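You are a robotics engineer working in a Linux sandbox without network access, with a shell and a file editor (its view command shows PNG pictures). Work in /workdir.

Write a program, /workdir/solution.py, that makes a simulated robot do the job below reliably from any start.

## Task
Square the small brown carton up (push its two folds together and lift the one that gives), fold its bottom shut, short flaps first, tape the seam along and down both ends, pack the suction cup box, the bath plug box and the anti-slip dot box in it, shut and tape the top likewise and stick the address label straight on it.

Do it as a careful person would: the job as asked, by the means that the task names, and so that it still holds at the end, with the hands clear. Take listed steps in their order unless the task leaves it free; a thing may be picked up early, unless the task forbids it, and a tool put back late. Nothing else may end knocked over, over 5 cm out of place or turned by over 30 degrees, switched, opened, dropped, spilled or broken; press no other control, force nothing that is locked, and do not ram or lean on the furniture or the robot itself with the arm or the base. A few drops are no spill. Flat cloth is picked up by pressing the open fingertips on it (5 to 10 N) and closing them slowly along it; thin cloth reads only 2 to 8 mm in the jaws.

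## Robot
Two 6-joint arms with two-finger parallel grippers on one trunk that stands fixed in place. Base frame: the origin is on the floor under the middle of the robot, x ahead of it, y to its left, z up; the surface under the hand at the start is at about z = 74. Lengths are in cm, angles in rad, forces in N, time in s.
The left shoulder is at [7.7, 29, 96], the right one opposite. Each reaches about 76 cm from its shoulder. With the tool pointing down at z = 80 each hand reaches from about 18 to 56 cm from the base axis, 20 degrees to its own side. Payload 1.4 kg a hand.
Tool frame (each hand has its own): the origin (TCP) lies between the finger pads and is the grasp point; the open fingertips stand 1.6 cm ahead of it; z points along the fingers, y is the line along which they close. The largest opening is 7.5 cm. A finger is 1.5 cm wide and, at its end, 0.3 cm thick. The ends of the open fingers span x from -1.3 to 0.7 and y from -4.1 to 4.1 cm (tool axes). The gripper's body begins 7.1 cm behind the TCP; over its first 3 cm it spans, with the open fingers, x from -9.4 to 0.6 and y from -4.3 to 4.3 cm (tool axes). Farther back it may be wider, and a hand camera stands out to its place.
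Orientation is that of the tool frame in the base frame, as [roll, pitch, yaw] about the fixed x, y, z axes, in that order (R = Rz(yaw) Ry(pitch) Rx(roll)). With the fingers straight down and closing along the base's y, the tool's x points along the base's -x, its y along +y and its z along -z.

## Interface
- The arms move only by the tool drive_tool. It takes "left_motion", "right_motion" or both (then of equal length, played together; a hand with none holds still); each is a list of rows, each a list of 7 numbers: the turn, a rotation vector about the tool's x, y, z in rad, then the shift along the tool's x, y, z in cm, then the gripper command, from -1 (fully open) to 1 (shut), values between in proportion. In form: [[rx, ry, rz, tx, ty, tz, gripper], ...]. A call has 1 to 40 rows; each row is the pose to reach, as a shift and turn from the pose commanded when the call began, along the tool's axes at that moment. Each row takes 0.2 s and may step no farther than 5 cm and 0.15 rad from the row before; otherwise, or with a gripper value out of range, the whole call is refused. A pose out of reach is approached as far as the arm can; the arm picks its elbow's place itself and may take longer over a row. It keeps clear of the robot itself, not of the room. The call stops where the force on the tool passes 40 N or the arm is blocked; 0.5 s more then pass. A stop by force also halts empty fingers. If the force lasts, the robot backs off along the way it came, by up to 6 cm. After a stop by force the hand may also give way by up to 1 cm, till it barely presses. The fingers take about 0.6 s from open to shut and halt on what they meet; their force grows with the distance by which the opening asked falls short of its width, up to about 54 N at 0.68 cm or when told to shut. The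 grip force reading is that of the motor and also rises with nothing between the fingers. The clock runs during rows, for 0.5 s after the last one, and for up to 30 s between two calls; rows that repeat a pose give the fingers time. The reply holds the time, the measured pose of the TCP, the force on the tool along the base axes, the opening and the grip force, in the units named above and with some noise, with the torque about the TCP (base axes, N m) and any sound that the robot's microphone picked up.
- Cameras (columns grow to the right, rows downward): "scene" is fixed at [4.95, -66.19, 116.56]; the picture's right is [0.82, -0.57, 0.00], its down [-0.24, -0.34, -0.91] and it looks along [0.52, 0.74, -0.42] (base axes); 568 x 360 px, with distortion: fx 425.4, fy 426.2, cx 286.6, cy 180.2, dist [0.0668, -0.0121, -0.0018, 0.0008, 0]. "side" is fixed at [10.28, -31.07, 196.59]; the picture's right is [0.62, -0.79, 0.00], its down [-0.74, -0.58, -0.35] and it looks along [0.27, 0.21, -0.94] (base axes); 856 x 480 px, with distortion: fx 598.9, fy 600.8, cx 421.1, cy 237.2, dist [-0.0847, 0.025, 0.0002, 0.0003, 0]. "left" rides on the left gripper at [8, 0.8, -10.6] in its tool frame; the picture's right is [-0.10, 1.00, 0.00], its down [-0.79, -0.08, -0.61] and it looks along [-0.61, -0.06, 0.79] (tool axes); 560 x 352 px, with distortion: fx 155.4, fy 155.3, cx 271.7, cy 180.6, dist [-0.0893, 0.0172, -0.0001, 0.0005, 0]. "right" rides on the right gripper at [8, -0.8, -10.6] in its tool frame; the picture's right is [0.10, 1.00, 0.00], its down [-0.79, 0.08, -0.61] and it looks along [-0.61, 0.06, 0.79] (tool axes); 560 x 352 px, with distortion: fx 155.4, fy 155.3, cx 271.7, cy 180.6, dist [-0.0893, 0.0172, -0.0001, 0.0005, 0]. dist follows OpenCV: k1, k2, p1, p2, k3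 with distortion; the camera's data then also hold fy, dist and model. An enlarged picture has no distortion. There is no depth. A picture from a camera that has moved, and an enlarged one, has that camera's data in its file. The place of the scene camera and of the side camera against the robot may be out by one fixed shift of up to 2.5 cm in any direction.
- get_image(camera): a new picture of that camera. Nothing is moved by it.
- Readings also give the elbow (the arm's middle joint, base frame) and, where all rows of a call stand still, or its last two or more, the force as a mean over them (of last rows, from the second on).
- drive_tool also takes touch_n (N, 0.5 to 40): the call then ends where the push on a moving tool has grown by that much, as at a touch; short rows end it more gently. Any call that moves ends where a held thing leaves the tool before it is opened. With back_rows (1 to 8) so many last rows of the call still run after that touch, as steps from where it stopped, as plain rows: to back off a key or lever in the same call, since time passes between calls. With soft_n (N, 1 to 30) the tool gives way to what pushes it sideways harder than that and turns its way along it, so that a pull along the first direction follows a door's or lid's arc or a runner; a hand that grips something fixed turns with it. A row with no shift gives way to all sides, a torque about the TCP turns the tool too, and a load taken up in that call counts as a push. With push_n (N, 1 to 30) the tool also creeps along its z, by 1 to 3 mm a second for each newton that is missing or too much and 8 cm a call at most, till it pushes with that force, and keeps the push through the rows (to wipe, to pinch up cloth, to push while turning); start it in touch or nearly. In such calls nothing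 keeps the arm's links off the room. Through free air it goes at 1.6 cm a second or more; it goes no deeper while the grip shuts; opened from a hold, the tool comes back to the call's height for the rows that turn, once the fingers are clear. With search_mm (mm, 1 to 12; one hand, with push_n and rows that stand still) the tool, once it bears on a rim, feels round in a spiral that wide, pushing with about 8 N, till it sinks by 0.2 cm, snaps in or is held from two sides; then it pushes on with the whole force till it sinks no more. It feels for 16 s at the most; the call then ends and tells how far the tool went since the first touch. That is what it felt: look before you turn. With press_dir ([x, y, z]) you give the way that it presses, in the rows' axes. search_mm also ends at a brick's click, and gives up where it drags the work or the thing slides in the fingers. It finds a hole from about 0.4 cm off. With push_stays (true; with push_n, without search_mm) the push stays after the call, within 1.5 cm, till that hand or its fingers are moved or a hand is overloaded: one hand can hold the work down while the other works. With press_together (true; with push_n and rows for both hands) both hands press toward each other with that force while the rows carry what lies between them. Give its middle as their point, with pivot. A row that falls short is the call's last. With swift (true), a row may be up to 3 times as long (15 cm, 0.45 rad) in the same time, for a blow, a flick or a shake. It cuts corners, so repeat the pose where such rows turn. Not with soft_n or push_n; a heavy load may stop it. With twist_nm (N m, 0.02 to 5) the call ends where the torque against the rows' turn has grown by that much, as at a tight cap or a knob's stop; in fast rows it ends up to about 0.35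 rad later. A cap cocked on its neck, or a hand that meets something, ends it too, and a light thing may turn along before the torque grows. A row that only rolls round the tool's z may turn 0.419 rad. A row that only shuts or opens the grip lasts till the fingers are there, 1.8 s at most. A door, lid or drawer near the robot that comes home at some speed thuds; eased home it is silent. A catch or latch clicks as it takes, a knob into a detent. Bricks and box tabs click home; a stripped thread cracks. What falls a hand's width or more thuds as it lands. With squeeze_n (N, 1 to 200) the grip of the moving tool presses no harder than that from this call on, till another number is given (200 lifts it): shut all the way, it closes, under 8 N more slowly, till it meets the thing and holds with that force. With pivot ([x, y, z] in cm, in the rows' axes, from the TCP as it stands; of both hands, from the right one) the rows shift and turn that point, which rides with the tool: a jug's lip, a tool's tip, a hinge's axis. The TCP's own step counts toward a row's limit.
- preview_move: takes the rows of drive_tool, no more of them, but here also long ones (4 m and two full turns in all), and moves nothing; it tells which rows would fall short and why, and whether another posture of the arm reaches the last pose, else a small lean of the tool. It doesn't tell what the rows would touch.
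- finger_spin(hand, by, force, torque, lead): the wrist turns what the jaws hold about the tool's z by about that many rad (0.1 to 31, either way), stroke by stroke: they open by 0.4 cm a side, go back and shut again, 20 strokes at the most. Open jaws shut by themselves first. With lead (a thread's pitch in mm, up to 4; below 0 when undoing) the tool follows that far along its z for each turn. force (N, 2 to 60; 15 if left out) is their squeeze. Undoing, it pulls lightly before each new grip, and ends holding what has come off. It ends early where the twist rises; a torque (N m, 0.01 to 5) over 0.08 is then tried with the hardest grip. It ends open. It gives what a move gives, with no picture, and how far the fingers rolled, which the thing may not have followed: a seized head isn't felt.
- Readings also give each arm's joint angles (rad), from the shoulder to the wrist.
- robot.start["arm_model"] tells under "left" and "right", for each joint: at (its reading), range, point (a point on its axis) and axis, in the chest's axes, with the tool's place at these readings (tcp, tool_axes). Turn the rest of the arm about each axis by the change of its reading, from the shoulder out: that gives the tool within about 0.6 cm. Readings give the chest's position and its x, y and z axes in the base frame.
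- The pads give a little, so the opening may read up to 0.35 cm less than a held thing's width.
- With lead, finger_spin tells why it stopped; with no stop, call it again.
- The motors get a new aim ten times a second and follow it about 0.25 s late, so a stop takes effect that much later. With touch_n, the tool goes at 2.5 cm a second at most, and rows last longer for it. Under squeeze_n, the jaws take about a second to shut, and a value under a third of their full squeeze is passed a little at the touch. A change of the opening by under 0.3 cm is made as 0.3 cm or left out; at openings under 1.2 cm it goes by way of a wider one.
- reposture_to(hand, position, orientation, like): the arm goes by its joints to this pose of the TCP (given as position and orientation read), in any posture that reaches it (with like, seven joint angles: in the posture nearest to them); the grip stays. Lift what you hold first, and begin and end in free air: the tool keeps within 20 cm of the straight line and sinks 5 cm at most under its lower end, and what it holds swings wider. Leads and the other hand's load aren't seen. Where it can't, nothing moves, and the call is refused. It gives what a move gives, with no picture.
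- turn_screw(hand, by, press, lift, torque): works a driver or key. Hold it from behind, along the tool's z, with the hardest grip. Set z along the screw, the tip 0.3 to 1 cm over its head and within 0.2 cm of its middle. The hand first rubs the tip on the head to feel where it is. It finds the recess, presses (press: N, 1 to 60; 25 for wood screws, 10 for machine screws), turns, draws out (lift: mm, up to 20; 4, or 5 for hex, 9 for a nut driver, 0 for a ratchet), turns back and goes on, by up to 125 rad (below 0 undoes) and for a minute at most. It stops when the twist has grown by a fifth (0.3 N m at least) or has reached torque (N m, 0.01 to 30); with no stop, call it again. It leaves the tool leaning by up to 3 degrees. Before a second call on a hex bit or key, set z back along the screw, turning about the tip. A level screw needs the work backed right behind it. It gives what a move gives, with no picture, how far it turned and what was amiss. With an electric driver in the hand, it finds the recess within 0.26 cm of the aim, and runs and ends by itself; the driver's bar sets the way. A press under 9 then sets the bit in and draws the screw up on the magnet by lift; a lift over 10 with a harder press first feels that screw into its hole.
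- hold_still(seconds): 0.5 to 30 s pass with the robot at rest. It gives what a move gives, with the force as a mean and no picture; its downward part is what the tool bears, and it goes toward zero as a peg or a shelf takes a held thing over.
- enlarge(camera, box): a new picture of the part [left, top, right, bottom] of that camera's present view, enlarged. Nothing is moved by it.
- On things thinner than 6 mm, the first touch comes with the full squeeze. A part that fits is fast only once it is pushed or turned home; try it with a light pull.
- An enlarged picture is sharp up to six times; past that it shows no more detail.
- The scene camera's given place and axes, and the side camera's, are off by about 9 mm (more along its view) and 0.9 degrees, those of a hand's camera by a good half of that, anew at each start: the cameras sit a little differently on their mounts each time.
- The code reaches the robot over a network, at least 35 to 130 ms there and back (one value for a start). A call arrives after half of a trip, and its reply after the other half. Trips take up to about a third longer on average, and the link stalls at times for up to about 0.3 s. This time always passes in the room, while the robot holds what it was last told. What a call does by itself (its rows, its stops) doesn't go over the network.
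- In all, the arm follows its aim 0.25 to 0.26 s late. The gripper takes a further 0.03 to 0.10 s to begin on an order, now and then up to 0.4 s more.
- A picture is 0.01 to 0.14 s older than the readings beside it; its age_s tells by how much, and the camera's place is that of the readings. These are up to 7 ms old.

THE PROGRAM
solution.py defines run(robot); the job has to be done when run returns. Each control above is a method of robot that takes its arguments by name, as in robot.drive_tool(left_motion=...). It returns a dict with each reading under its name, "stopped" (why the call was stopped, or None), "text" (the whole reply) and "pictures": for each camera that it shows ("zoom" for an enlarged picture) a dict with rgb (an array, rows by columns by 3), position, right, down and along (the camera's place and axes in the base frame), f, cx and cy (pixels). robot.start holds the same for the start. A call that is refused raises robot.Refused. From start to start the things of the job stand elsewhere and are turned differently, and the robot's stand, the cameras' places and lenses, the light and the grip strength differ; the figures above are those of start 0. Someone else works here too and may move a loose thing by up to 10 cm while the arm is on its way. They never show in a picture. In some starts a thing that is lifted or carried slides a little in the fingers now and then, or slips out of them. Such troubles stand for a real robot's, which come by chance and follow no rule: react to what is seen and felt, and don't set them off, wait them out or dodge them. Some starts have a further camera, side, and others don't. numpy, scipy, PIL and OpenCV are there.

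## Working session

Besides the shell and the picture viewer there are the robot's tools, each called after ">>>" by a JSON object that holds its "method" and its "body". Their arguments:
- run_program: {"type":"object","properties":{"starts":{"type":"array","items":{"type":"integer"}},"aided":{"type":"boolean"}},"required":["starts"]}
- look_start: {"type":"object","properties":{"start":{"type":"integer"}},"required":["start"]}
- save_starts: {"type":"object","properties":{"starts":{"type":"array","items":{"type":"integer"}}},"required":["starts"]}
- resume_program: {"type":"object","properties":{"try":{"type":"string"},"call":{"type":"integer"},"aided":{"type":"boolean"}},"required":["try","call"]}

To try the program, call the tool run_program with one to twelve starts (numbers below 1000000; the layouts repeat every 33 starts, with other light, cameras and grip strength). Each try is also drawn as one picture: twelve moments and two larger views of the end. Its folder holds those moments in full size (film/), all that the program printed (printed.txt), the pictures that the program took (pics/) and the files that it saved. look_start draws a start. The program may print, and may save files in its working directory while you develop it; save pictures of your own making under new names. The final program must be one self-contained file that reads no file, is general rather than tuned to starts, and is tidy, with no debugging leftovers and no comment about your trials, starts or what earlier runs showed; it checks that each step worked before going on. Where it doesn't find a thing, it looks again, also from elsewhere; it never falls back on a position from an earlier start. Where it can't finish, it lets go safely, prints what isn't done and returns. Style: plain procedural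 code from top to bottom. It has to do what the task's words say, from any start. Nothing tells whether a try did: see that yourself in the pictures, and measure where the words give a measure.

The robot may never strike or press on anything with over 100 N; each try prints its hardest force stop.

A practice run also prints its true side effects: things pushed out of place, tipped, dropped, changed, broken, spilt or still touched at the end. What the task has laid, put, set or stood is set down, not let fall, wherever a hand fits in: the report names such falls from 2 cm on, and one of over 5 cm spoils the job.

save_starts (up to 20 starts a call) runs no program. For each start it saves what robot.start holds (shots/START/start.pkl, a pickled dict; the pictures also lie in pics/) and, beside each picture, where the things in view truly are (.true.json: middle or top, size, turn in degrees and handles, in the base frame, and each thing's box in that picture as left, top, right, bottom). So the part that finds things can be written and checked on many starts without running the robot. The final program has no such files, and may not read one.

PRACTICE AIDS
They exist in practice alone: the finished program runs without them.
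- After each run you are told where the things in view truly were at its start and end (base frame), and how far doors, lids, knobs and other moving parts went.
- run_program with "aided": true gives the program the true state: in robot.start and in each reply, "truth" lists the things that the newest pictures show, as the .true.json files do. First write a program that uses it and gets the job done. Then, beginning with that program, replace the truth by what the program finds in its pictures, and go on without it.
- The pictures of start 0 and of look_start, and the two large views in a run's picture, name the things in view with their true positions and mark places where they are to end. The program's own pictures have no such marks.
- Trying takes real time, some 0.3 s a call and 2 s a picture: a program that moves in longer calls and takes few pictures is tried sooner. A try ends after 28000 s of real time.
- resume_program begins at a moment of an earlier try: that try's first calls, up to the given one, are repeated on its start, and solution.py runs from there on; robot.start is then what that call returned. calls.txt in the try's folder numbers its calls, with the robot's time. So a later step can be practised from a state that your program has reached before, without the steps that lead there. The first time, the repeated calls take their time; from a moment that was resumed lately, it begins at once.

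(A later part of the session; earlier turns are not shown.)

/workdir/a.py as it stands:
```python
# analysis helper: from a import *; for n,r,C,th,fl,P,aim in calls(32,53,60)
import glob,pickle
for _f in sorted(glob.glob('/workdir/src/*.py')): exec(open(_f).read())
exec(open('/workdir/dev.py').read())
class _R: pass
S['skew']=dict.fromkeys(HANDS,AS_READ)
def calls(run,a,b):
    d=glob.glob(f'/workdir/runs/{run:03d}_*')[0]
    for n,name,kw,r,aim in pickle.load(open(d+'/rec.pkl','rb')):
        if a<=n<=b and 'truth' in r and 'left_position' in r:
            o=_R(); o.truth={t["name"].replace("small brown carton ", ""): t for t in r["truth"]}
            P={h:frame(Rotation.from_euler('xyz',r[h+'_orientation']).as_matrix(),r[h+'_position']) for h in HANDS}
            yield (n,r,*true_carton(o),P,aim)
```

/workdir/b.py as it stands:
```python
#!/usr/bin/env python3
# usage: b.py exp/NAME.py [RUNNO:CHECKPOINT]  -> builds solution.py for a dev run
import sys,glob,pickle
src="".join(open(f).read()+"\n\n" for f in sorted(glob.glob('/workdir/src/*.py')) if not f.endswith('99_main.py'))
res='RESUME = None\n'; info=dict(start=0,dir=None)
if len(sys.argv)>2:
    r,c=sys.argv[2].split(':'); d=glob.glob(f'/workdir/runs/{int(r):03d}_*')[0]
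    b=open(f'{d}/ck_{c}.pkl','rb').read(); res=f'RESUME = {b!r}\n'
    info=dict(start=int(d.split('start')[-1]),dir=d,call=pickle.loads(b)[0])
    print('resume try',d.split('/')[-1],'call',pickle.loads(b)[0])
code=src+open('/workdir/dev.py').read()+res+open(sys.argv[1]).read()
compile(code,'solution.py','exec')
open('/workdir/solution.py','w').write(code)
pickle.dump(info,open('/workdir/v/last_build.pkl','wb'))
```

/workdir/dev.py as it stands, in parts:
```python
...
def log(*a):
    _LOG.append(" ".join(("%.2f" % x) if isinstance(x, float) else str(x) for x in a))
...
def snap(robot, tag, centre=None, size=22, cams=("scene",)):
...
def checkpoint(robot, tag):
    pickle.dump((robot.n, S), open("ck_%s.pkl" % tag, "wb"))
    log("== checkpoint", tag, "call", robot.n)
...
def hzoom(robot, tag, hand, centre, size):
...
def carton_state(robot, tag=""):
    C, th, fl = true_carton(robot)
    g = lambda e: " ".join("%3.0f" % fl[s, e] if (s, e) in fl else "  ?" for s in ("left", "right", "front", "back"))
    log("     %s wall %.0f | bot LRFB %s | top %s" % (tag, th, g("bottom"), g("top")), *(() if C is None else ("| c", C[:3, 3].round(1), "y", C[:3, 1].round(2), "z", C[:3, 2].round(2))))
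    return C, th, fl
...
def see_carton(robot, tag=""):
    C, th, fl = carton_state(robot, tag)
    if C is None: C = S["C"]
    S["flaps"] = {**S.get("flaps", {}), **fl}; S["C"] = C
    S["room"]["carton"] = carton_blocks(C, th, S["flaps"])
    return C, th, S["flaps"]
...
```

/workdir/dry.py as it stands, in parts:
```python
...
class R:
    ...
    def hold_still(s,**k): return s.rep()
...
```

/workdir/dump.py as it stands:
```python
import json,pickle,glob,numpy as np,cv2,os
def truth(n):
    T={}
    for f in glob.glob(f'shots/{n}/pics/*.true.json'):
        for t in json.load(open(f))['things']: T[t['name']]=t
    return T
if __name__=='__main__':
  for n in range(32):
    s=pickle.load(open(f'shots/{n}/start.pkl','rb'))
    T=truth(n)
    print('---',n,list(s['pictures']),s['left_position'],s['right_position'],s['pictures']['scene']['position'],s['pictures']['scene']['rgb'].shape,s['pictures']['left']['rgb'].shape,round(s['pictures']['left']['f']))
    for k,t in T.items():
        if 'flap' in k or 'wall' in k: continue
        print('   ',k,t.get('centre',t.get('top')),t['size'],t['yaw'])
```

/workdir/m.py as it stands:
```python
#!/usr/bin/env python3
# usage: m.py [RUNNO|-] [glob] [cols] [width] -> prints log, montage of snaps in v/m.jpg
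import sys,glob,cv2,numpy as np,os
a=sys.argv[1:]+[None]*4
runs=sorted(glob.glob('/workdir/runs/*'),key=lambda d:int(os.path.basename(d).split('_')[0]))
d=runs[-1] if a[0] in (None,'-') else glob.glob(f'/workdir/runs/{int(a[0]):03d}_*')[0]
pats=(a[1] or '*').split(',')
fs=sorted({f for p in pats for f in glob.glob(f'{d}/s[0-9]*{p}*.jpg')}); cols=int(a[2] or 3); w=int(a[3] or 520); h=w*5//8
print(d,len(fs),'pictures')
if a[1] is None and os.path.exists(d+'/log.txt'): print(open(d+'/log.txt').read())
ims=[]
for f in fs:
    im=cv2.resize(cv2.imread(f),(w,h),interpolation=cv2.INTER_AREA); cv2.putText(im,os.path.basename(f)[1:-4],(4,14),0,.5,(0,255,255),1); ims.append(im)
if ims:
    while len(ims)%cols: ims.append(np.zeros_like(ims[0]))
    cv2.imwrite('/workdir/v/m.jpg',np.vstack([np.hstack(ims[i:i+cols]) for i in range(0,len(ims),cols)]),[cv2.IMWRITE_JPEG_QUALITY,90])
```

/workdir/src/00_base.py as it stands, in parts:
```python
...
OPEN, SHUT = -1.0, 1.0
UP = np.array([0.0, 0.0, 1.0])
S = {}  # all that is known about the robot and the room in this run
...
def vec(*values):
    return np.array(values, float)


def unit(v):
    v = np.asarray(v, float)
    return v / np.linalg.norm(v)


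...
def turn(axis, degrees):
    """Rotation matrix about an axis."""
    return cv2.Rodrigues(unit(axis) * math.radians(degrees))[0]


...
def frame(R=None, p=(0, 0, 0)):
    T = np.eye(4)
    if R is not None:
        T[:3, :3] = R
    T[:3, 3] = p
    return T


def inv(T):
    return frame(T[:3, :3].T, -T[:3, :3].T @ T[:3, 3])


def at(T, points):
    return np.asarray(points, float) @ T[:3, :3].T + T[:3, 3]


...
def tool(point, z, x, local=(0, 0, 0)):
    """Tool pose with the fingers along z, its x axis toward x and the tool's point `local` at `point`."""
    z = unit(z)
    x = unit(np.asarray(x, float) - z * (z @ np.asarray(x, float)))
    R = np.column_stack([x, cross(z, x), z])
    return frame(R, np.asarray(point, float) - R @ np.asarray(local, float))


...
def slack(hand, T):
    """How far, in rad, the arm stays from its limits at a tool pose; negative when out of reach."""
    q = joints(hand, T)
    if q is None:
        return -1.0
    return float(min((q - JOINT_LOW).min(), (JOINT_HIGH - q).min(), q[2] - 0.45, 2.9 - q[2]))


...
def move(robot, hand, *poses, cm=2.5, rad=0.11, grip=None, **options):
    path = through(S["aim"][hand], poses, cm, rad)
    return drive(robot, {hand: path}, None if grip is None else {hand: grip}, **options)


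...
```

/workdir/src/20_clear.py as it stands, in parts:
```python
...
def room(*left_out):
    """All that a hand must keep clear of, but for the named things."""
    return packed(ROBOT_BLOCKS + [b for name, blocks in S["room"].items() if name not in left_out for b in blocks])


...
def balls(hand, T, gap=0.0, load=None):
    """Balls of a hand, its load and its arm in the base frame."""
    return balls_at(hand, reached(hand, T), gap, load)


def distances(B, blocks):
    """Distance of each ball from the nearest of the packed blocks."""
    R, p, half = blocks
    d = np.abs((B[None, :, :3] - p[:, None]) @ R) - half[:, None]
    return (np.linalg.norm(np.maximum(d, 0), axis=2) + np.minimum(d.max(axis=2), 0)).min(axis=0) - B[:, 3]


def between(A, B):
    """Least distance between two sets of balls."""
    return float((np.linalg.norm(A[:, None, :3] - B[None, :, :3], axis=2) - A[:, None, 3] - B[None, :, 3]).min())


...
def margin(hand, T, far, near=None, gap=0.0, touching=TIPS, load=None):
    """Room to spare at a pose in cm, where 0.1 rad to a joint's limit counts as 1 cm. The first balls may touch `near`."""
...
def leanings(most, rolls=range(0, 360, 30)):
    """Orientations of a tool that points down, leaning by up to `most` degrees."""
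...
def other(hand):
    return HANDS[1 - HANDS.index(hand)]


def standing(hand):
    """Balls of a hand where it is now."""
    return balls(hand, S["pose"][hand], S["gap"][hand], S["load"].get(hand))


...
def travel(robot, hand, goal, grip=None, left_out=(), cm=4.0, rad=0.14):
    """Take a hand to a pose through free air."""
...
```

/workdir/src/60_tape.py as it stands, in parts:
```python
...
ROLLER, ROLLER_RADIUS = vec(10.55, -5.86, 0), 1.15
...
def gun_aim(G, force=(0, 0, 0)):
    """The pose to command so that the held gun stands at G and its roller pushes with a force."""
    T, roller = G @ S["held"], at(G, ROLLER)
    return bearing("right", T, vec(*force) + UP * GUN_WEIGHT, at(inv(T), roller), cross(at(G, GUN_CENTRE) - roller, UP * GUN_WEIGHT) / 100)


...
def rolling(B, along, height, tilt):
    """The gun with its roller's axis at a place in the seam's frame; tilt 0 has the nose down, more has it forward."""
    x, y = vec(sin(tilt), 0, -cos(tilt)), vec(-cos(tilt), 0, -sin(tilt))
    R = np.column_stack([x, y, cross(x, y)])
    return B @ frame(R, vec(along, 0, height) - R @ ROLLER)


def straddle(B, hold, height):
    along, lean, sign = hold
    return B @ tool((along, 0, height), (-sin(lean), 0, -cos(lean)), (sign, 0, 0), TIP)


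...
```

>>> {"method": "resume_program", "body": {"try": "032_start0", "call": 50, "aided": true}}

```text
start 0: the program ran to its end; ended at 199 s after 34 calls; force stops 0; side effects: order carton back bottom is still touched; order carton front bottom is still touched; order gun is still touched; picture: runs/040_start0/film.png
truly, at the start (base frame, cm): suction cup box middle [30.2, 14.2, 75.8], turned -61.0 degrees; small brown carton inside top [39.8, -7.0, 81.8], turned -87.0 degrees; bath plug box middle [47.3, 17.1, 75.5], turned 116.0 degrees; anti-slip dot box middle [32.8, 26.1, 75.3], turned 164.0 degrees; address label middle [60.8, 14.3, 81.5], turned -78.0 degrees; small brown carton left bottom flap middle [35.6, -3.7, 74.8], turned to 0.0 degrees (shut 90.0, open 0.0); small brown carton front bottom flap middle [35.4, -7.3, 74.2], turned to 0.0 degrees (shut 90.0, open 0.0); small brown carton back bottom flap middle [36.1, -22.2, 75.1], turned to 0.0 degrees (shut 90.0, open 0.0); small brown carton left wall middle [44.1, -3.3, 74.8], turned to 2.0 degrees (shut 90.0, open 0.0); small brown carton right bottom flap middle [36.6, -25.7, 74.4], turned to -0.0 degrees (shut 90.0, open 0.0); small brown carton back wall middle [44.9, -21.8, 75.1], turned to 178.0 degrees (shut 90.0, open 0.0); small brown carton right wall middle [45.1, -25.3, 74.4], turned to 2.0 degrees (shut 90.0, open 0.0); small brown carton left top flap middle [52.6, -2.9, 74.8], turned to 0.0 degrees (shut 90.0, open 0.0); small brown carton front top flap middle [53.1, -6.4, 74.2], turned to 0.0 degrees (shut 90.0, open 0.0); small brown carton back top flap middle [53.8, -21.4, 75.1], turned to 0.0 degrees (shut 90.0, open 0.0); label feeder middle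 [64.1, 15.0, 77.7], turned -78.0 degrees
truly, at the end (base frame, cm): small brown carton middle [32.1, -19.6, 86.6], turned -59.0 degrees; suction cup box middle [30.2, 14.2, 75.8], turned -61.0 degrees; small brown carton inside top [38.7, -15.7, 91.1], turned -59.0 degrees; bath plug box middle [47.3, 17.1, 75.5], turned 116.0 degrees; anti-slip dot box middle [32.8, 26.1, 75.3], turned 164.0 degrees; address label middle [60.8, 14.3, 81.5], turned -78.0 degrees; small brown carton left bottom flap middle [35.0, -9.7, 91.3], turned to 90.7 degrees (shut 90.0, open 0.0); small brown carton left wall middle [33.2, -6.3, 86.6], turned to 87.4 degrees (shut 90.0, open 0.0); blue tape gun middle [49.2, -33.6, 101.1], turned 90.0 degrees; small brown carton front bottom flap middle [35.4, -17.6, 91.7], turned to 90.4 degrees (shut 90.0, open 0.0); small brown carton back bottom flap middle [42.4, -14.3, 91.7], turned to 90.1 degrees (shut 90.0, open 0.0); small brown carton back wall middle [45.7, -12.3, 86.6], turned to 92.6 degrees (shut 90.0, open 0.0); small brown carton left top flap middle [33.2, -6.3, 78.2], turned to -0.0 degrees (shut 90.0, open 0.0); small brown carton right bottom flap middle [42.8, -22.2, 91.1], turned to 92.9 degrees (shut 90.0, open 0.0); small brown carton front top flap middle [32.2, -19.5, 77.8], turned to 1.1 degrees (shut 90.0, open 0.0); small brown carton back top flap middle [45.6, -12.3, 77.8], turned to 0.7 degrees (shut 90.0, open 0.0)
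truly, parts that move: small brown carton left bottom flap turns from 90 (shut) to 0 (open) degrees: 0 at the start, 0 to 101.4 on the way, 90.7 at the end; small brown carton front bottom flap turns from 90 (shut) to 0 (open) degrees: 0 at the start, -1.4 to 90.4 on the way, 90.4 at the end; small brown carton back bottom flap turns from 90 (shut) to 0 (open) degrees: 0 at the start, -1.4 to 90.4 on the way, 90.1 at the end; small brown carton left wall turns from 90 (shut) to 0 (open) degrees: 2 at the start, 2 to 87.4 on the way, 87.4 at the end; small brown carton right bottom flap turns from 90 (shut) to 0 (open) degrees: -0 at the start, -0 to 102.1 on the way, 92.9 at the end; small brown carton back wall turns from 90 (shut) to 0 (open) degrees: 178 at the start, 92.6 to 178 on the way, 92.6 at the end; small brown carton right wall turns from 90 (shut) to 0 (open) degrees: 2 at the start, 2 to 87.4 on the way, 87.4 at the end; small brown carton left top flap turns from 90 (shut) to 0 (open) degrees: 0 at the start, 0 to 0 on the way, -0 at the end
```

```bash
cd /workdir && ./m.py | cut -c1-190
```

```text
/workdir/runs/040_start0 6 pictures
      wall 87 | bot LRFB 101 102  -1  -1 | top  -0   0   1   ? | c [ 39.  -15.6  86.6] y [-0.55  0.84 -0.  ] z [-0. -0. -1.]
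! long 0.67 {'left': (1, 50, -50), 'right': (-1, 45, 10)}
      push -0.30 5.00 0 [ 0.   0.1 -0.5] [ 0.1  0.  -0.1]
      wall 87 | bot LRFB 100 101  -1  -1 | top  -0   ?   1   0 | c [ 39.  -15.6  86.6] y [-0.55  0.84  0.  ] z [-0.  0. -1.]
      push 2 4.60 6 [ 0.4  0.4 -0.2] [0.3 0.  0.5]
      wall 87 | bot LRFB  96  96  25  12 | top  -0   ?   2   0 | c [ 38.7 -15.9  86.6] y [-0.55  0.83  0.  ] z [-0.  0. -1.]
      push 4.80 4.40 8 [-0.6 -0.9  0.7] [-0.2 -0.3 -0.4]
      wall 87 | bot LRFB  96  96  50  46 | top  -0   ?  -2   7 | c [ 38.5 -16.2  86.6] y [-0.52  0.85  0.  ] z [-0. -0. -1.]
      push 4.80 2.50 4 [-0.2 -0.4 -0.1] [-0.1 -0.3 -0.7]
      wall 87 | bot LRFB  96  96  66  68 | top  -0   ?  -4  10 | c [ 38.8 -16.1  86.6] y [-0.52  0.86  0.  ] z [-0.01 -0.   -1.  ]
      push 4.80 0 2 [ 0.2 -0.2  0.2] [-0.  -0.2 -0.3]
      wall 87 | bot LRFB  92  94  90  90 | top  -0   ?  -6  11 | c [ 39.1 -15.9  86.6] y [-0.52  0.85  0.  ] z [-0.01 -0.   -1.  ]
#61 t149 shut L p[ 44.2 -11.5  89.8] e[ 2.3 -1.7  7.2] a12.4 F[ 2  2 12] g7.1 R p[ 33.3 -19.4  90.1] e[2.1 1.2 3.2] a9.5 F[-4 -3 14] g6.6
   #63 drive_tool stopped in row 11 (right hand): the held thing left the tool; the commanded pose is now the measured one
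      wall 87 | bot LRFB  91  93  48  49 | top  -0   ?  -1   1 | c [ 39.  -15.9  86.6] y [-0.51  0.86  0.  ] z [-0.  0. -1.]
== checkpoint long call 64
      {'name': 'blue tape gun', 'centre': [47.4, -43.0, 76.9], 'size': [30.7, 12.5, 5.8], 'yaw': 49.0, 'tilt': 0, 'foot_top_z': [74.0, 79.8], 'handles': [[42.6, -51.2, 76.9]]}
      {'name': 'blue tape gun', 'centre': [47.7, -43.0, 81.8], 'size': [30.7, 12.5, 5.8], 'yaw': 48.0, 'tilt': 0, 'foot_top_z': [78.8, 84.8], 'handles': [[42.8, -51.1, 81.8]]}
== checkpoint gun call 76
! hold 1.20 (8, 30, 1)
#79 t191 held L p[34.6 -8.  93.3] e[ 3.  -3.6  6.7] a14.7 F[ 0  2 20] g3.0
      wall 87 | bot LRFB  91  93  90  90 | top  -0   ?   1   1 | c [ 38.9 -15.9  86.6] y [-0.51  0.86  0.  ] z [-0.  0. -1.]
#80 t198 ready L p[34.6 -8.  93.2] e[ 3.  -3.6  6.7] a14.6 F[ 0  2 20] g3.0 R p[ 49.  -31.9 105.4] e[-0.7  0.3 -3.3] a7.4 F[-3  0 -5] g2.2
== checkpoint ready call 84
real time 79 s, calls 84, sim 198 s
```

View /workdir/v/m.jpg

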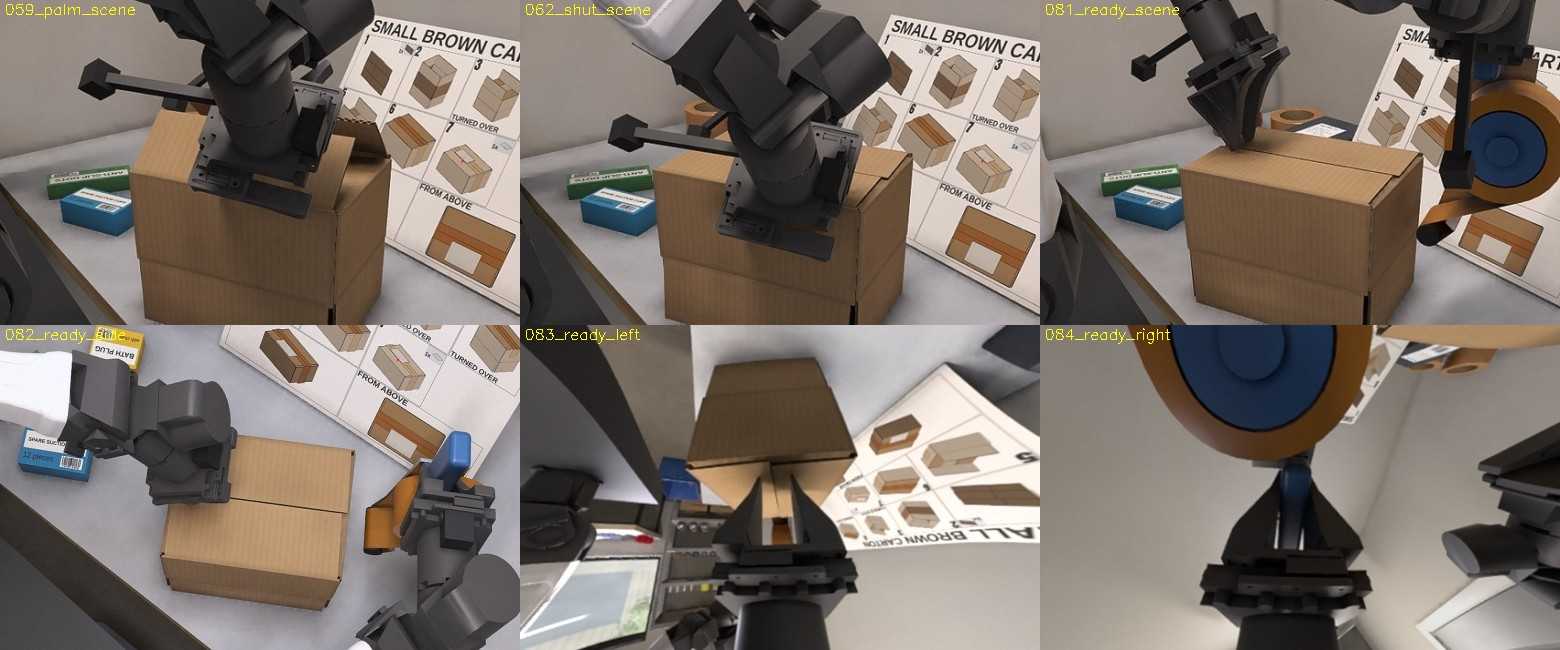

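```bash
cd /workdir && cat >> dev.py <<'E'
def gun_state(robot, tag):
    B = S["B"]; G = inv(B) @ S["pose"]["right"] @ inv(S["held"])
    t = robot.truth.get("blue tape gun", {}); c = at(B @ G, (-3.6, -0.75, 0)); i = robot.truth.get("inside", {})
    log("#%d" % robot.n, tag, "roller", at(G, ROLLER).round(1), "tilt %.0f" % math.degrees(math.atan2(G[0, 0], -G[2, 0])), "axis", G[:3, 2].round(2), "F", (B[:3, :3].T @ S["force"]["right"]).round(0),
        "true-est", (B[:3, :3].T @ (vec(*t["centre"]) - c)).round(1) if t else None, "box", at(inv(B), i["top"]).round(1) if i else None, i.get("yaw"), [k for k in robot.truth if "tape" in k and "gun" not in k])
def roll(robot, tag, *keys, cm=1.0):
    B = S["B"]
    move(robot, "right", *[gun_aim(rolling(B, s, h, nu), B[:3, :3] @ vec(f[0], 0, f[1])) for s, h, nu, f in keys], cm=cm, rad=0.08); gun_state(robot, tag)
E
cat > exp/h2.py <<'E'
def experiment(robot):
    B = S["B"]; E = -11.35; r = ROLLER_RADIUS
    S["dev_centre"] = at(B, (-10, 0, -1))
    roll(robot, "near", (E - r - 1, -5.5, 0, (0, 0)))
    snap(robot, "near", size=11)
    roll(robot, "press", (E - r, -5.5, 0, (7, 0)))
    snap(robot, "press", size=11)
    roll(robot, "up", (E - r, -2.5, 0, (7, 1)))
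    snap(robot, "up", size=11)
    roll(robot, "edge", (E - r, 0, 0, (7, 1)), (E - r * .7, r * .7, 0, (6, -3)), (E, r, 0, (3, -7)))
    snap(robot, "edge", size=11)
    roll(robot, "top", (E + 6, r, 0, (2, -7)))
    snap(robot, "top", size=11, cams=("scene", "side"))
    checkpoint(robot, "top")
E
./b.py exp/h2.py 40:ready && ./dry.py
```

```text
resume try 040_start0 call 84
real time 0 s, calls 95, sim 8 s
```

>>> {"method": "resume_program", "body": {"try": "040_start0", "call": 84, "aided": true}}

```text
start 0: the program ran to its end; ended at 209 s after 11 calls; force stops 0; side effects: order carton back bottom is still touched; order carton front bottom is still touched; order gun is still touched; picture: runs/041_start0/film.png
truly, at the start (base frame, cm): suction cup box middle [30.2, 14.2, 75.8], turned -61.0 degrees; small brown carton inside top [39.8, -7.0, 81.8], turned -87.0 degrees; bath plug box middle [47.3, 17.1, 75.5], turned 116.0 degrees; anti-slip dot box middle [32.8, 26.1, 75.3], turned 164.0 degrees; address label middle [60.8, 14.3, 81.5], turned -78.0 degrees; small brown carton left bottom flap middle [35.6, -3.7, 74.8], turned to 0.0 degrees (shut 90.0, open 0.0); small brown carton front bottom flap middle [35.4, -7.3, 74.2], turned to 0.0 degrees (shut 90.0, open 0.0); small brown carton back bottom flap middle [36.1, -22.2, 75.1], turned to 0.0 degrees (shut 90.0, open 0.0); small brown carton left wall middle [44.1, -3.3, 74.8], turned to 2.0 degrees (shut 90.0, open 0.0); small brown carton right bottom flap middle [36.6, -25.7, 74.4], turned to -0.0 degrees (shut 90.0, open 0.0); small brown carton back wall middle [44.9, -21.8, 75.1], turned to 178.0 degrees (shut 90.0, open 0.0); small brown carton right wall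 middle [45.1, -25.3, 74.4], turned to 2.0 degrees (shut 90.0, open 0.0); small brown carton left top flap middle [52.6, -2.9, 74.8], turned to 0.0 degrees (shut 90.0, open 0.0); small brown carton front top flap middle [53.1, -6.4, 74.2], turned to 0.0 degrees (shut 90.0, open 0.0); small brown carton back top flap middle [53.8, -21.4, 75.1], turned to 0.0 degrees (shut 90.0, open 0.0); label feeder middle [64.1, 15.0, 77.7], turned -78.0 degrees
truly, at the end (base frame, cm): small brown carton middle [32.1, -19.6, 86.6], turned -59.0 degrees; suction cup box middle [30.2, 14.2, 75.8], turned -61.0 degrees; small brown carton inside top [38.7, -15.7, 91.1], turned -59.0 degrees; bath plug box middle [47.3, 17.1, 75.5], turned 116.0 degrees; anti-slip dot box middle [32.8, 26.1, 75.3], turned 164.0 degrees; address label middle [60.8, 14.3, 81.5], turned -78.0 degrees; small brown carton left bottom flap middle [35.0, -9.7, 91.3], turned to 90.9 degrees (shut 90.0, open 0.0); small brown carton left wall middle [33.2, -6.3, 86.6], turned to 87.5 degrees (shut 90.0, open 0.0); blue tape gun middle [43.0, -23.8, 106.9], turned 125.0 degrees; small brown carton front bottom flap middle [35.4, -17.6, 91.7], turned to 90.4 degrees (shut 90.0, open 0.0); small brown carton back bottom flap middle [42.4, -14.2, 91.7], turned to 90.3 degrees (shut 90.0, open 0.0); small brown carton back wall middle [45.6, -12.3, 86.6], turned to 92.5 degrees (shut 90.0, open 0.0); small brown carton left top flap middle [33.2, -6.3, 78.1], turned to -0.0 degrees (shut 90.0, open 0.0); small brown carton right bottom flap middle [42.8, -22.2, 91.1], turned to 92.9 degrees (shut 90.0, open 0.0); small brown carton front top flap middle [32.2, -19.6, 77.8], turned to 1.2 degrees (shut 90.0,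 open 0.0); small brown carton back top flap middle [45.6, -12.3, 77.8], turned to 0.5 degrees (shut 90.0, open 0.0)
truly, parts that move: small brown carton left bottom flap turns from 90 (shut) to 0 (open) degrees: 0 at the start, 0 to 101.4 on the way, 90.9 at the end; small brown carton front bottom flap turns from 90 (shut) to 0 (open) degrees: 0 at the start, -1.4 to 90.4 on the way, 90.4 at the end; small brown carton back bottom flap turns from 90 (shut) to 0 (open) degrees: 0 at the start, -1.4 to 90.4 on the way, 90.3 at the end; small brown carton left wall turns from 90 (shut) to 0 (open) degrees: 2 at the start, 2 to 87.5 on the way, 87.5 at the end; small brown carton right bottom flap turns from 90 (shut) to 0 (open) degrees: -0 at the start, -0 to 102.1 on the way, 92.9 at the end; small brown carton back wall turns from 90 (shut) to 0 (open) degrees: 178 at the start, 92.5 to 178 on the way, 92.5 at the end; small brown carton right wall turns from 90 (shut) to 0 (open) degrees: 2 at the start, 2 to 87.4 on the way, 87.4 at the end; small brown carton left top flap turns from 90 (shut) to 0 (open) degrees: 0 at the start, 0 to 0 on the way, -0 at the end
```

```bash
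cd /workdir && ./m.py | cut -c1-190
```

```text
/workdir/runs/041_start0 6 pictures
#85 near roller [-13.3   0.2  -5.7] tilt 0 axis [0.   1.   0.01] F [-2. -0. -4.] true-est [0.2 0.1 0.3] box [ 0.3  0.1 -0.8] -59.00 []
   #87 drive_tool heard: rip
#87 press roller [-12.3   0.3  -5.6] tilt 1 axis [0.   1.   0.01] F [-7.  0. -4.] true-est [-0.1  0.1  0.5] box [ 0.3  0.1 -0.8] -59.00 []
   #89 drive_tool heard: rip
#89 up roller [-12.3  -0.   -2.3] tilt 1 axis [0. 1. 0.] F [-6.  1. -6.] true-est [-0.1  0.2  0.3] box [ 0.3  0.1 -0.8] -59.00 []
   #91 drive_tool heard: rip
#91 edge roller [-6.4  1.   0.7] tilt 8 axis [-0.06  1.    0.03] F [-1. -1.  4.] true-est [0.5 0.1 0.5] box [ 0.3  0.1 -0.8] -59.00 []
   #93 drive_tool heard: rip
#93 top roller [-3.2  0.6  0.8] tilt 4 axis [-0.02  1.    0.02] F [-2. -0.  5.] true-est [0.3 0.2 0.4] box [ 0.3  0.1 -0.8] -59.00 []
== checkpoint top call 95
real time 20 s, calls 95, sim 209 s
```

View /workdir/v/m.jpg

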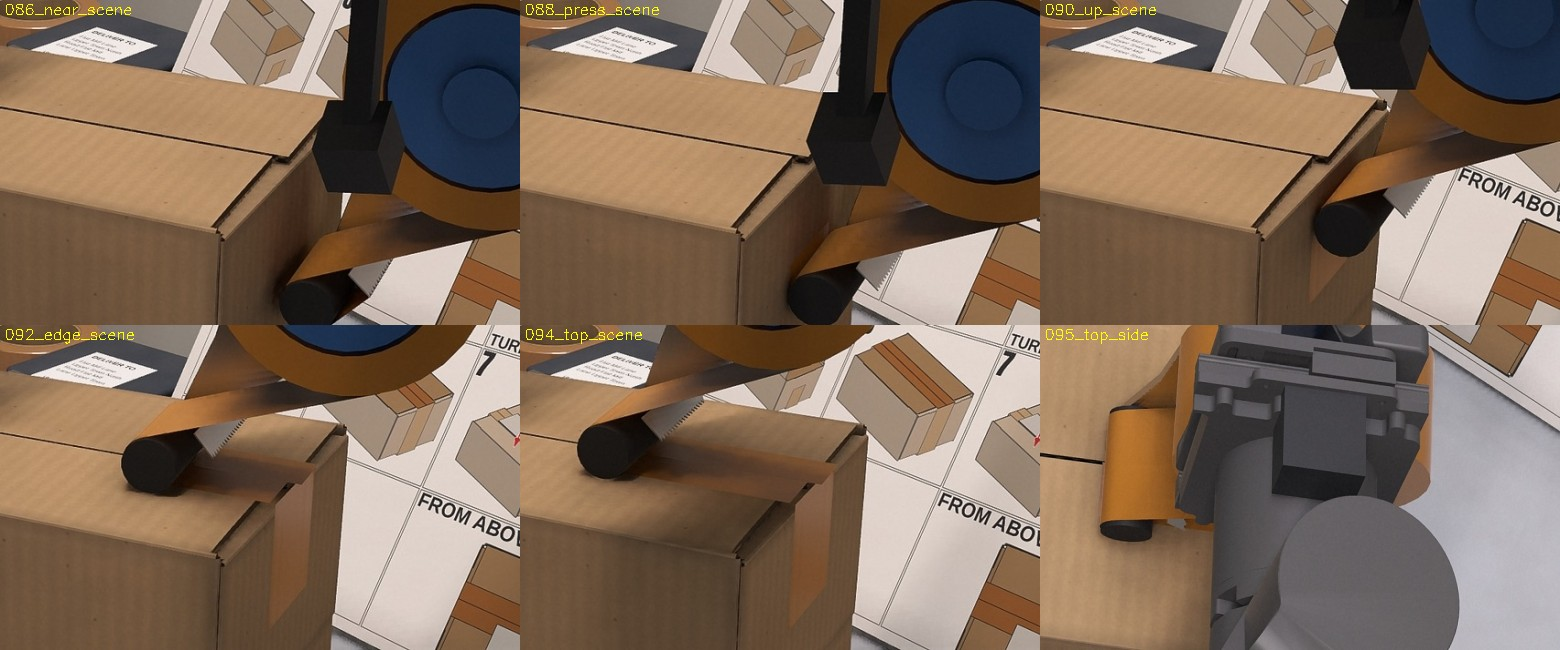

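```bash
cd /workdir && cat > k17.py <<'E'
from a import *
n,old=pickle.load(open('runs/041_start0/ck_top.pkl','rb')); S.update(old)
far=room('carton'); load=S['load']['right']
def m(B,s,h,t):
    T=rolling(B,s,h,t)@S['held']; sl=slack('right',T)
    return min(10*sl,distances(balls('right',T,2.2,load),far).min()) if sl>-1 else -9.9
for x,y,yaw in ((38.9,-15.9,31),(42,-12,15),(42,-12,30),(42,-12,45),(38,-8,15),(38,-8,30),(38,-8,45),(45,-20,30)):
  for z in (91.9,84.4):
    B=frame(turn(UP,yaw+90),(x,y,z))
    print(x,y,yaw,z,'start',*['%5.1f'%m(B,-12.5,-5.5,t) for t in (-15,0,15)],'| mid',*['%5.1f'%m(B,0,1.2,t) for t in (-30,0,30)],'| end',*['%5.1f'%m(B,12.5,-5.5,t) for t in (-70,-55,-40,-25)],'| air',*['%5.1f'%m(B,19,1,t) for t in (0,30,55)])
E
python3 k17.py
```

```text
38.9 -15.9 31 91.9 start   4.5   6.0   5.7 | mid   5.4   6.4   6.5 | end  -5.9  -3.9  -1.8   1.1 | air   3.8   4.0   1.6
38.9 -15.9 31 84.4 start   2.4   3.7   3.7 | mid   2.7   3.6   4.5 | end  -5.9  -3.9  -2.0   1.1 | air   3.8   1.4   0.3
42 -12 15 91.9 start   4.4   4.8   5.2 | mid   5.7   7.0   5.3 | end  -1.3  -0.5   0.8   2.4 | air   3.9   5.7   2.4
42 -12 15 84.4 start   2.3   2.7   3.4 | mid   5.7   4.3   3.1 | end  -2.4  -0.3   0.8   2.2 | air   3.7   3.5   1.2
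42 -12 30 91.9 start   5.4   6.6   7.1 | mid   6.7   7.2   7.1 | end  -3.3  -2.4  -0.6   1.8 | air   4.0   5.1   2.8
42 -12 30 84.4 start   3.4   3.7   3.7 | mid   4.2   4.6   5.1 | end  -3.1  -2.3  -0.5   1.8 | air   4.1   2.9   1.7
42 -12 45 91.9 start   6.9   6.5   5.1 | mid   5.8   8.0   5.7 | end  -7.1  -4.4  -1.0   2.5 | air   5.7   5.1   3.8
42 -12 45 84.4 start   3.8   3.7   3.7 | mid   3.2   5.4   5.7 | end  -7.1  -4.4  -1.4   2.2 | air   3.9   2.9   2.8
38 -8 15 91.9 start   3.8   3.8   3.7 | mid   2.9   6.8   4.3 | end  -3.1  -2.1  -1.4  -0.1 | air   1.2   5.7   1.9
38 -8 15 84.4 start   1.5   1.4   1.6 | mid   2.9   4.1   1.8 | end  -3.1  -2.3  -1.4   0.1 | air   1.1   3.6   0.7
38 -8 30 91.9 start   4.4   5.2   6.0 | mid   3.7   6.7   5.7 | end  -5.2  -4.2  -2.8  -0.9 | air   1.2   5.0   2.0
38 -8 30 84.4 start   2.3   3.2   3.7 | mid   3.6   4.0   3.6 | end  -5.2  -4.3  -3.0  -0.9 | air   1.3   2.7   0.8
38 -8 45 91.9 start   5.6   7.2   5.9 | mid   5.6   7.2   6.7 | end -10.1  -8.4  -4.7  -0.7 | air   1.9   4.7   2.7
38 -8 45 84.4 start   3.7   3.7   3.7 | mid   3.3   4.5   5.8 | end -10.1  -8.4  -4.7  -0.9 | air   1.9   2.3   1.6
45 -20 30 91.9 start   6.6   6.9   5.5 | mid   5.9   7.8   6.1 | end  -1.5   0.1   2.4   4.5 | air   6.8   5.1   3.6
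45 -20 30 84.4 start   3.8   3.7   3.7 | mid   3.4   5.2   6.1 | end  -3.1   0.1   2.4   2.6 | air   4.1   2.8   2.6
```

```bash
cd /workdir && cat > exp/h3.py <<'E'
def experiment(robot):
    B = S["B"]; E = 11.35; r = ROLLER_RADIUS
    S["dev_centre"] = at(B, (10, 0, 0))
    move(robot, "left", straddle(B, S["hold"], 1), straddle(B, S["hold"], 7)); carton_state(robot)
    C, th, fl = see_carton(robot)
    travel(robot, "left", tool((28, 36, 100), -UP, (-1, 0, 0)), SHUT)
    roll(robot, "mid", (4, r, 0, (2, -8))); carton_state(robot)
    roll(robot, "edge", (E - 1, r, 0, (2, -8))); carton_state(robot)
    checkpoint(robot, "edge")
    snap(robot, "edge", size=16)
    roll(robot, "off", (E + 1, r, 0, (1, -2)), (E + 4, r - 1, 0, (1, 0)))
    roll(robot, "air", (E + 8, -1, 0, (1, 0)))
    snap(robot, "air", size=16)
    for t in (12, 24, 36, 48):
        roll(robot, "tilt", (E + 8 + t / 48, -1, t, (1, 0)))
        snap(robot, "t%d" % t, size=16)
    carton_state(robot)
E
./b.py exp/h3.py 41:top && ./dry.py
```

```text
resume try 041_start0 call 95
real time 0 s, calls 111, sim 19 s
```

>>> {"method": "resume_program", "body": {"try": "041_start0", "call": 95, "aided": true}}

```text
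start 0: the program ran to its end; ended at 232 s after 16 calls; force stops 0; side effects: order gun is still touched; picture: runs/042_start0/film.png
truly, at the start (base frame, cm): suction cup box middle [30.2, 14.2, 75.8], turned -61.0 degrees; small brown carton inside top [39.8, -7.0, 81.8], turned -87.0 degrees; bath plug box middle [47.3, 17.1, 75.5], turned 116.0 degrees; anti-slip dot box middle [32.8, 26.1, 75.3], turned 164.0 degrees; address label middle [60.8, 14.3, 81.5], turned -78.0 degrees; small brown carton left bottom flap middle [35.6, -3.7, 74.8], turned to 0.0 degrees (shut 90.0, open 0.0); small brown carton front bottom flap middle [35.4, -7.3, 74.2], turned to 0.0 degrees (shut 90.0, open 0.0); small brown carton back bottom flap middle [36.1, -22.2, 75.1], turned to 0.0 degrees (shut 90.0, open 0.0); small brown carton left wall middle [44.1, -3.3, 74.8], turned to 2.0 degrees (shut 90.0, open 0.0); small brown carton right bottom flap middle [36.6, -25.7, 74.4], turned to -0.0 degrees (shut 90.0, open 0.0); small brown carton back wall middle [44.9, -21.8, 75.1], turned to 178.0 degrees (shut 90.0, open 0.0); small brown carton right wall middle [45.1, -25.3, 74.4], turned to 2.0 degrees (shut 90.0, open 0.0); small brown carton left top flap middle [52.6, -2.9, 74.8], turned to 0.0 degrees (shut 90.0, open 0.0); small brown carton front top flap middle [53.1, -6.4, 74.2], turned to 0.0 degrees (shut 90.0, open 0.0); small brown carton back top flap middle [53.8, -21.4, 75.1], turned to 0.0 degrees (shut 90.0, open 0.0); label feeder middle [64.1, 15.0, 77.7], turned -78.0 degrees
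truly, at the end (base frame, cm): small brown carton middle [32.7, -18.9, 86.6], turned -60.0 degrees; suction cup box middle [30.2, 14.2, 75.8], turned -61.0 degrees; small brown carton inside top [39.3, -15.0, 91.1], turned -60.0 degrees; bath plug box middle [47.3, 17.1, 75.5], turned 116.0 degrees; anti-slip dot box middle [32.8, 26.1, 75.3], turned 164.0 degrees; address label middle [60.8, 14.3, 81.5], turned -78.0 degrees; blue tape gun middle [35.9, -9.1, 100.6], turned 116.0 degrees; small brown carton left bottom flap middle [35.6, -9.0, 91.3], turned to 90.9 degrees (shut 90.0, open 0.0); small brown carton front bottom flap middle [36.0, -17.0, 91.7], turned to 90.3 degrees (shut 90.0, open 0.0); small brown carton back bottom flap middle [43.0, -13.6, 91.7], turned to 90.3 degrees (shut 90.0, open 0.0); small brown carton right bottom flap middle [43.3, -21.6, 91.2], turned to 92.3 degrees (shut 90.0, open 0.0); small brown carton left wall middle [33.9, -5.6, 86.6], turned to 87.5 degrees (shut 90.0, open 0.0); small brown carton back wall middle [46.3, -11.7, 86.6], turned to 92.5 degrees (shut 90.0, open 0.0); small brown carton right wall middle [45.1, -25.0, 86.6], turned to 87.5 degrees (shut 90.0, open 0.0); door lever middle [5.4, 51.3, 102.1], turned to -0.0 degrees (shut 0.0, open 40.0); small brown carton left top flap middle [33.8, -5.6, 78.1], turned to -0.0 degrees (shut 90.0, open 0.0)
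truly, parts that move: small brown carton left bottom flap turns from 90 (shut) to 0 (open) degrees: 0 at the start, 0 to 90.9 on the way, 90.9 at the end; small brown carton front bottom flap turns from 90 (shut) to 0 (open) degrees: 0 at the start, 0 to 90.4 on the way, 90.3 at the end; small brown carton back bottom flap turns from 90 (shut) to 0 (open) degrees: 0 at the start, 0 to 90.3 on the way, 90.3 at the end; small brown carton left wall turns from 90 (shut) to 0 (open) degrees: 2 at the start, 2 to 87.5 on the way, 87.5 at the end; small brown carton right bottom flap turns from 90 (shut) to 0 (open) degrees: -0 at the start, -0 to 92.9 on the way, 92.3 at the end; small brown carton back wall turns from 90 (shut) to 0 (open) degrees: 178 at the start, 92.5 to 178 on the way, 92.5 at the end; small brown carton right wall turns from 90 (shut) to 0 (open) degrees: 2 at the start, 2 to 87.5 on the way, 87.5 at the end; small brown carton left top flap turns from 90 (shut) to 0 (open) degrees: 0 at the start, 0 to 0 on the way, -0 at the end
```

```bash
cd /workdir && ./m.py | cut -c1-190
```

```text
/workdir/runs/042_start0 6 pictures
      wall 88 | bot LRFB  91  93  90  90 | top  -0   ?   1   ? | c [ 38.9 -15.9  86.6] y [-0.51  0.86  0.  ] z [-0.  0. -1.]
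      wall 88 | bot LRFB  91  93  90  90 | top  -0   ?   1   ? | c [ 38.9 -15.9  86.6] y [-0.51  0.86  0.  ] z [-0.  0. -1.]
   #98 drive_tool heard: rip, rip
#98 mid roller [5.6 0.5 0.9] tilt 3 axis [-0.03  1.    0.01] F [-1.  0.  4.] true-est [0.4 0.2 0.4] box [ 0.3  0.1 -0.8] -59.00 []
      wall 88 | bot LRFB  91  93  90  90 | top   ?   ?   ?   0 | c [ 38.9 -15.9  86.6] y [-0.51  0.86  0.  ] z [-0.  0. -1.]
   #99 drive_tool heard: rip
#99 edge roller [12.7  0.4  0.8] tilt 3 axis [-0.04  1.    0.02] F [-0.  1.  2.] true-est [0.4 0.1 0.3] box [ 2.3 -0.1  0.3] -59.00 []
      wall 88 | bot LRFB  91  93  90  90 | top  -0   ?   ?   ? | c [ 38.2 -14.6  87.8] y [-0.51  0.85 -0.11] z [ 0.06 -0.1  -0.99]
== checkpoint edge call 99
#101 off roller [16.4  0.5 -0. ] tilt 1 axis [-0.02  1.    0.01] F [-1.  1. -4.] true-est [0.4 0.2 0. ] box [ 0.4  0.1 -0.8] -59.00 []
#102 air roller [20.4  0.1 -1. ] tilt 2 axis [-0.02  1.   -0.  ] F [-0.  0. -3.] true-est [ 0.4  0.2 -0. ] box [ 0.4  0.1 -0.8] -59.00 []
   #104 drive_tool heard: snap
#104 tilt roller [20.7  0.3 -0.6] tilt 14 axis [-0.03  1.   -0.  ] F [ 1.  0. -4.] true-est [0.6 0.3 0. ] box [ 0.4  0.1 -0.8] -59.00 []
#106 tilt roller [20.7  0.6 -0.8] tilt 25 axis [-0.02  1.    0.01] F [ 1. -0. -4.] true-est [0.4 0.2 0.1] box [ 0.4  0.1 -0.8] -59.00 []
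#108 tilt roller [21.2 -0.1  0.6] tilt 38 axis [-0.03  1.   -0.03] F [-0.  1. -0.] true-est [0.4 0.1 0.2] box [ 0.4  0.  -0.8] -59.00 []
#110 tilt roller [21.2 -1.1  3.1] tilt 50 axis [-0.03  0.99 -0.12] F [1. 2. 4.] true-est [ 0.3 -0.1  0.4] box [ 0.6 -0.8 -0.8] -60.00 []
      wall 88 | bot LRFB  91  92  90  90 | top  -0   ?   ?   ? | c [ 39.5 -15.3  86.6] y [-0.5   0.86  0.  ] z [-0.  0. -1.]
real time 40 s, calls 111, sim 231 s
```

View /workdir/v/m.jpg

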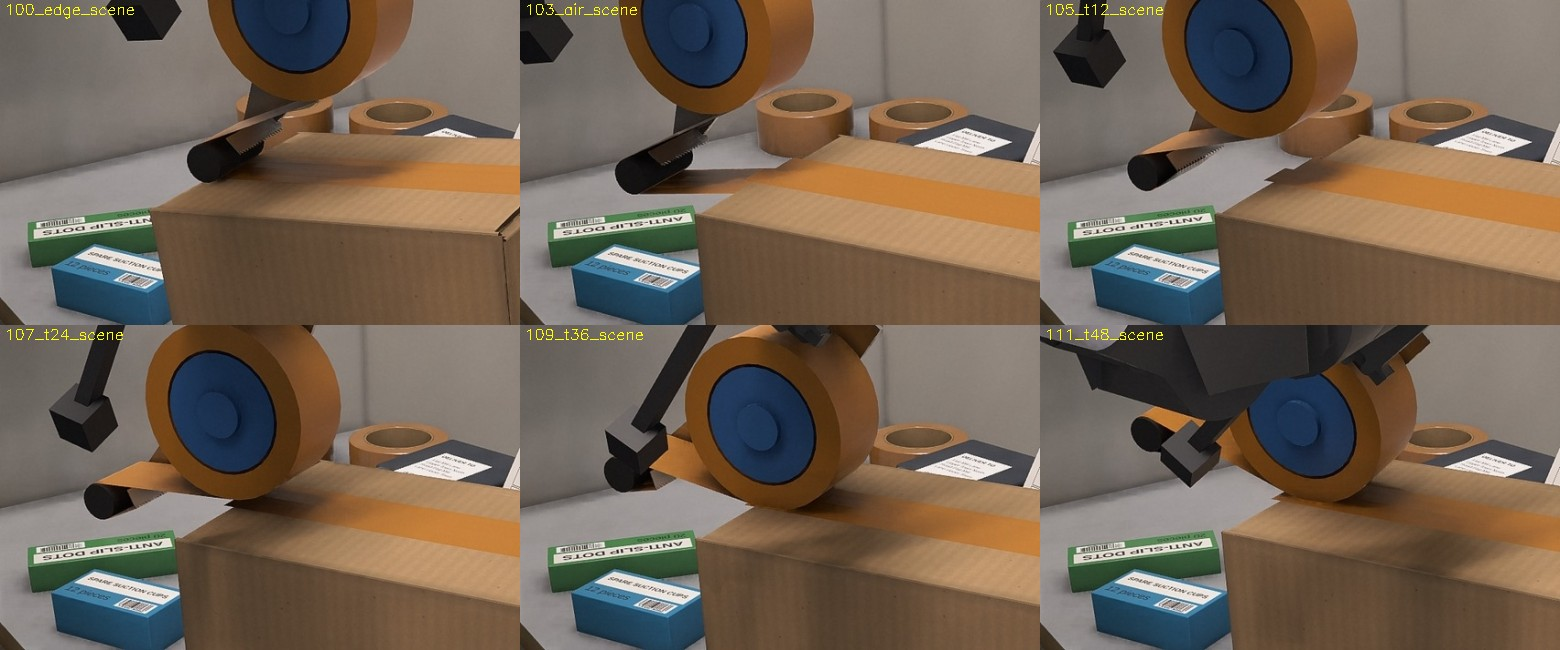

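```bash
cd /workdir && cat >> dev.py <<'E'
def look_from(robot, hand, target, side, dist=22):
    best = None
    for R in leanings(75, range(0, 360, 20)):
        v = R @ vec(-0.61, 0, 0.79)
        for d in (dist, dist + 6):
            T = frame(R, target + unit(side) * d - R @ vec(8, 0, -10.6)); w = -v @ unit(side)
            if w > 0.85 and (best is None or w > best[0]) and margin(hand, T, room(), None, 7.5) > 2 and between(balls(hand, T), standing(other(hand))) > 3: best = w, T
    travel(robot, hand, best[1])
E
cat > exp/h4.py <<'E'
def experiment(robot):
    B = S["B"]; E = 11.35; r = ROLLER_RADIUS
    S["dev_centre"] = at(B, (10, 0, 0))
    roll(robot, "off", (E + 1, r, 0, (1, -2)), (E + 4, r - 1, 0, (1, 0)))
    roll(robot, "air", (E + 8, -1, 0, (1, 0)))
    roll(robot, "tilt", (E + 8.2, -1, 6, (1, 0)))
    roll(robot, "tilt", (E + 8.2, -1, 12, (1, 0)))
    snap(robot, "cut", size=12, cams=("scene", "side"))
    roll(robot, "away", (E + 9, 8, 0, (0, 0)), (0, 10, 0, (0, 0)), (-18, 10, 0, (0, 0)), cm=3)
    snap(robot, "away", size=12, cams=("side",))
    look_from(robot, "left", at(B, (E, 0, -3)), B[:3, :3] @ vec(1, 0.6, 0.5))
    hzoom(robot, "tail", "left", at(B, (E, 0, -3)), 10)
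    robot.hold_still(seconds=8)
    hzoom(robot, "tail", "left", at(B, (E, 0, -3)), 10)
    checkpoint(robot, "tail")
E
./b.py exp/h4.py 42:edge && ./dry.py
```

```text
resume try 042_start0 call 99
real time 0 s, calls 113, sim 13 s
```

>>> {"method": "resume_program", "body": {"try": "042_start0", "call": 99, "aided": true}}

```text
start 0: the program ran to its end; ended at 244 s after 14 calls; force stops 0; side effects: order gun is still touched; picture: runs/043_start0/film.png
truly, at the start (base frame, cm): suction cup box middle [30.2, 14.2, 75.8], turned -61.0 degrees; small brown carton inside top [39.8, -7.0, 81.8], turned -87.0 degrees; bath plug box middle [47.3, 17.1, 75.5], turned 116.0 degrees; anti-slip dot box middle [32.8, 26.1, 75.3], turned 164.0 degrees; address label middle [60.8, 14.3, 81.5], turned -78.0 degrees; small brown carton left bottom flap middle [35.6, -3.7, 74.8], turned to 0.0 degrees (shut 90.0, open 0.0); small brown carton front bottom flap middle [35.4, -7.3, 74.2], turned to 0.0 degrees (shut 90.0, open 0.0); small brown carton back bottom flap middle [36.1, -22.2, 75.1], turned to 0.0 degrees (shut 90.0, open 0.0); small brown carton left wall middle [44.1, -3.3, 74.8], turned to 2.0 degrees (shut 90.0, open 0.0); small brown carton right bottom flap middle [36.6, -25.7, 74.4], turned to -0.0 degrees (shut 90.0, open 0.0); small brown carton back wall middle [44.9, -21.8, 75.1], turned to 178.0 degrees (shut 90.0, open 0.0); small brown carton right wall middle [45.1, -25.3, 74.4], turned to 2.0 degrees (shut 90.0, open 0.0); small brown carton left top flap middle [52.6, -2.9, 74.8], turned to 0.0 degrees (shut 90.0, open 0.0); small brown carton front top flap middle [53.1, -6.4, 74.2], turned to 0.0 degrees (shut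 90.0, open 0.0); small brown carton back top flap middle [53.8, -21.4, 75.1], turned to 0.0 degrees (shut 90.0, open 0.0); label feeder middle [64.1, 15.0, 77.7], turned -78.0 degrees
truly, at the end (base frame, cm): small brown carton middle [32.0, -19.3, 86.6], turned -59.0 degrees; suction cup box middle [30.2, 14.2, 75.8], turned -61.0 degrees; small brown carton inside top [38.6, -15.4, 91.1], turned -59.0 degrees; bath plug box middle [47.3, 17.1, 75.5], turned 116.0 degrees; anti-slip dot box middle [32.8, 26.1, 75.3], turned 164.0 degrees; address label middle [60.8, 14.3, 81.5], turned -78.0 degrees; blue tape gun middle [50.2, -35.5, 116.1], turned 94.0 degrees; small brown carton left wall middle [33.1, -6.0, 86.6], turned to 87.5 degrees (shut 90.0, open 0.0); small brown carton left bottom flap middle [34.9, -9.4, 91.3], turned to 91.0 degrees (shut 90.0, open 0.0); small brown carton left top flap middle [33.1, -6.0, 78.2], turned to -0.0 degrees (shut 90.0, open 0.0); small brown carton front bottom flap middle [35.3, -17.3, 91.7], turned to 90.3 degrees (shut 90.0, open 0.0); small brown carton back bottom flap middle [42.2, -14.0, 91.7], turned to 90.3 degrees (shut 90.0, open 0.0); small brown carton back wall middle [45.5, -12.0, 86.6], turned to 92.5 degrees (shut 90.0, open 0.0); small brown carton front top flap middle [32.1, -19.2, 77.8], turned to 1.3 degrees (shut 90.0, open 0.0); small brown carton right bottom flap middle [42.6, -21.9, 91.2], turned to 92.3 degrees (shut 90.0, open 0.0); small brown carton right wall middle [44.4, -25.3, 86.6], turned to 87.5 degrees (shut 90.0, open 0.0)
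truly, parts that move: small brown carton left bottom flap turns from 90 (shut) to 0 (open) degrees: 0 at the start, 0 to 91 on the way, 91 at the end; small brown carton front bottom flap turns from 90 (shut) to 0 (open) degrees: 0 at the start, 0 to 90.4 on the way, 90.3 at the end; small brown carton back bottom flap turns from 90 (shut) to 0 (open) degrees: 0 at the start, 0 to 90.3 on the way, 90.3 at the end; small brown carton left wall turns from 90 (shut) to 0 (open) degrees: 2 at the start, 2 to 87.5 on the way, 87.5 at the end; small brown carton right bottom flap turns from 90 (shut) to 0 (open) degrees: -0 at the start, -0 to 92.9 on the way, 92.3 at the end; small brown carton back wall turns from 90 (shut) to 0 (open) degrees: 178 at the start, 92.5 to 178 on the way, 92.5 at the end; small brown carton right wall turns from 90 (shut) to 0 (open) degrees: 2 at the start, 2 to 87.5 on the way, 87.5 at the end; small brown carton left top flap turns from 90 (shut) to 0 (open) degrees: 0 at the start, 0 to 0 on the way, -0 at the end
```

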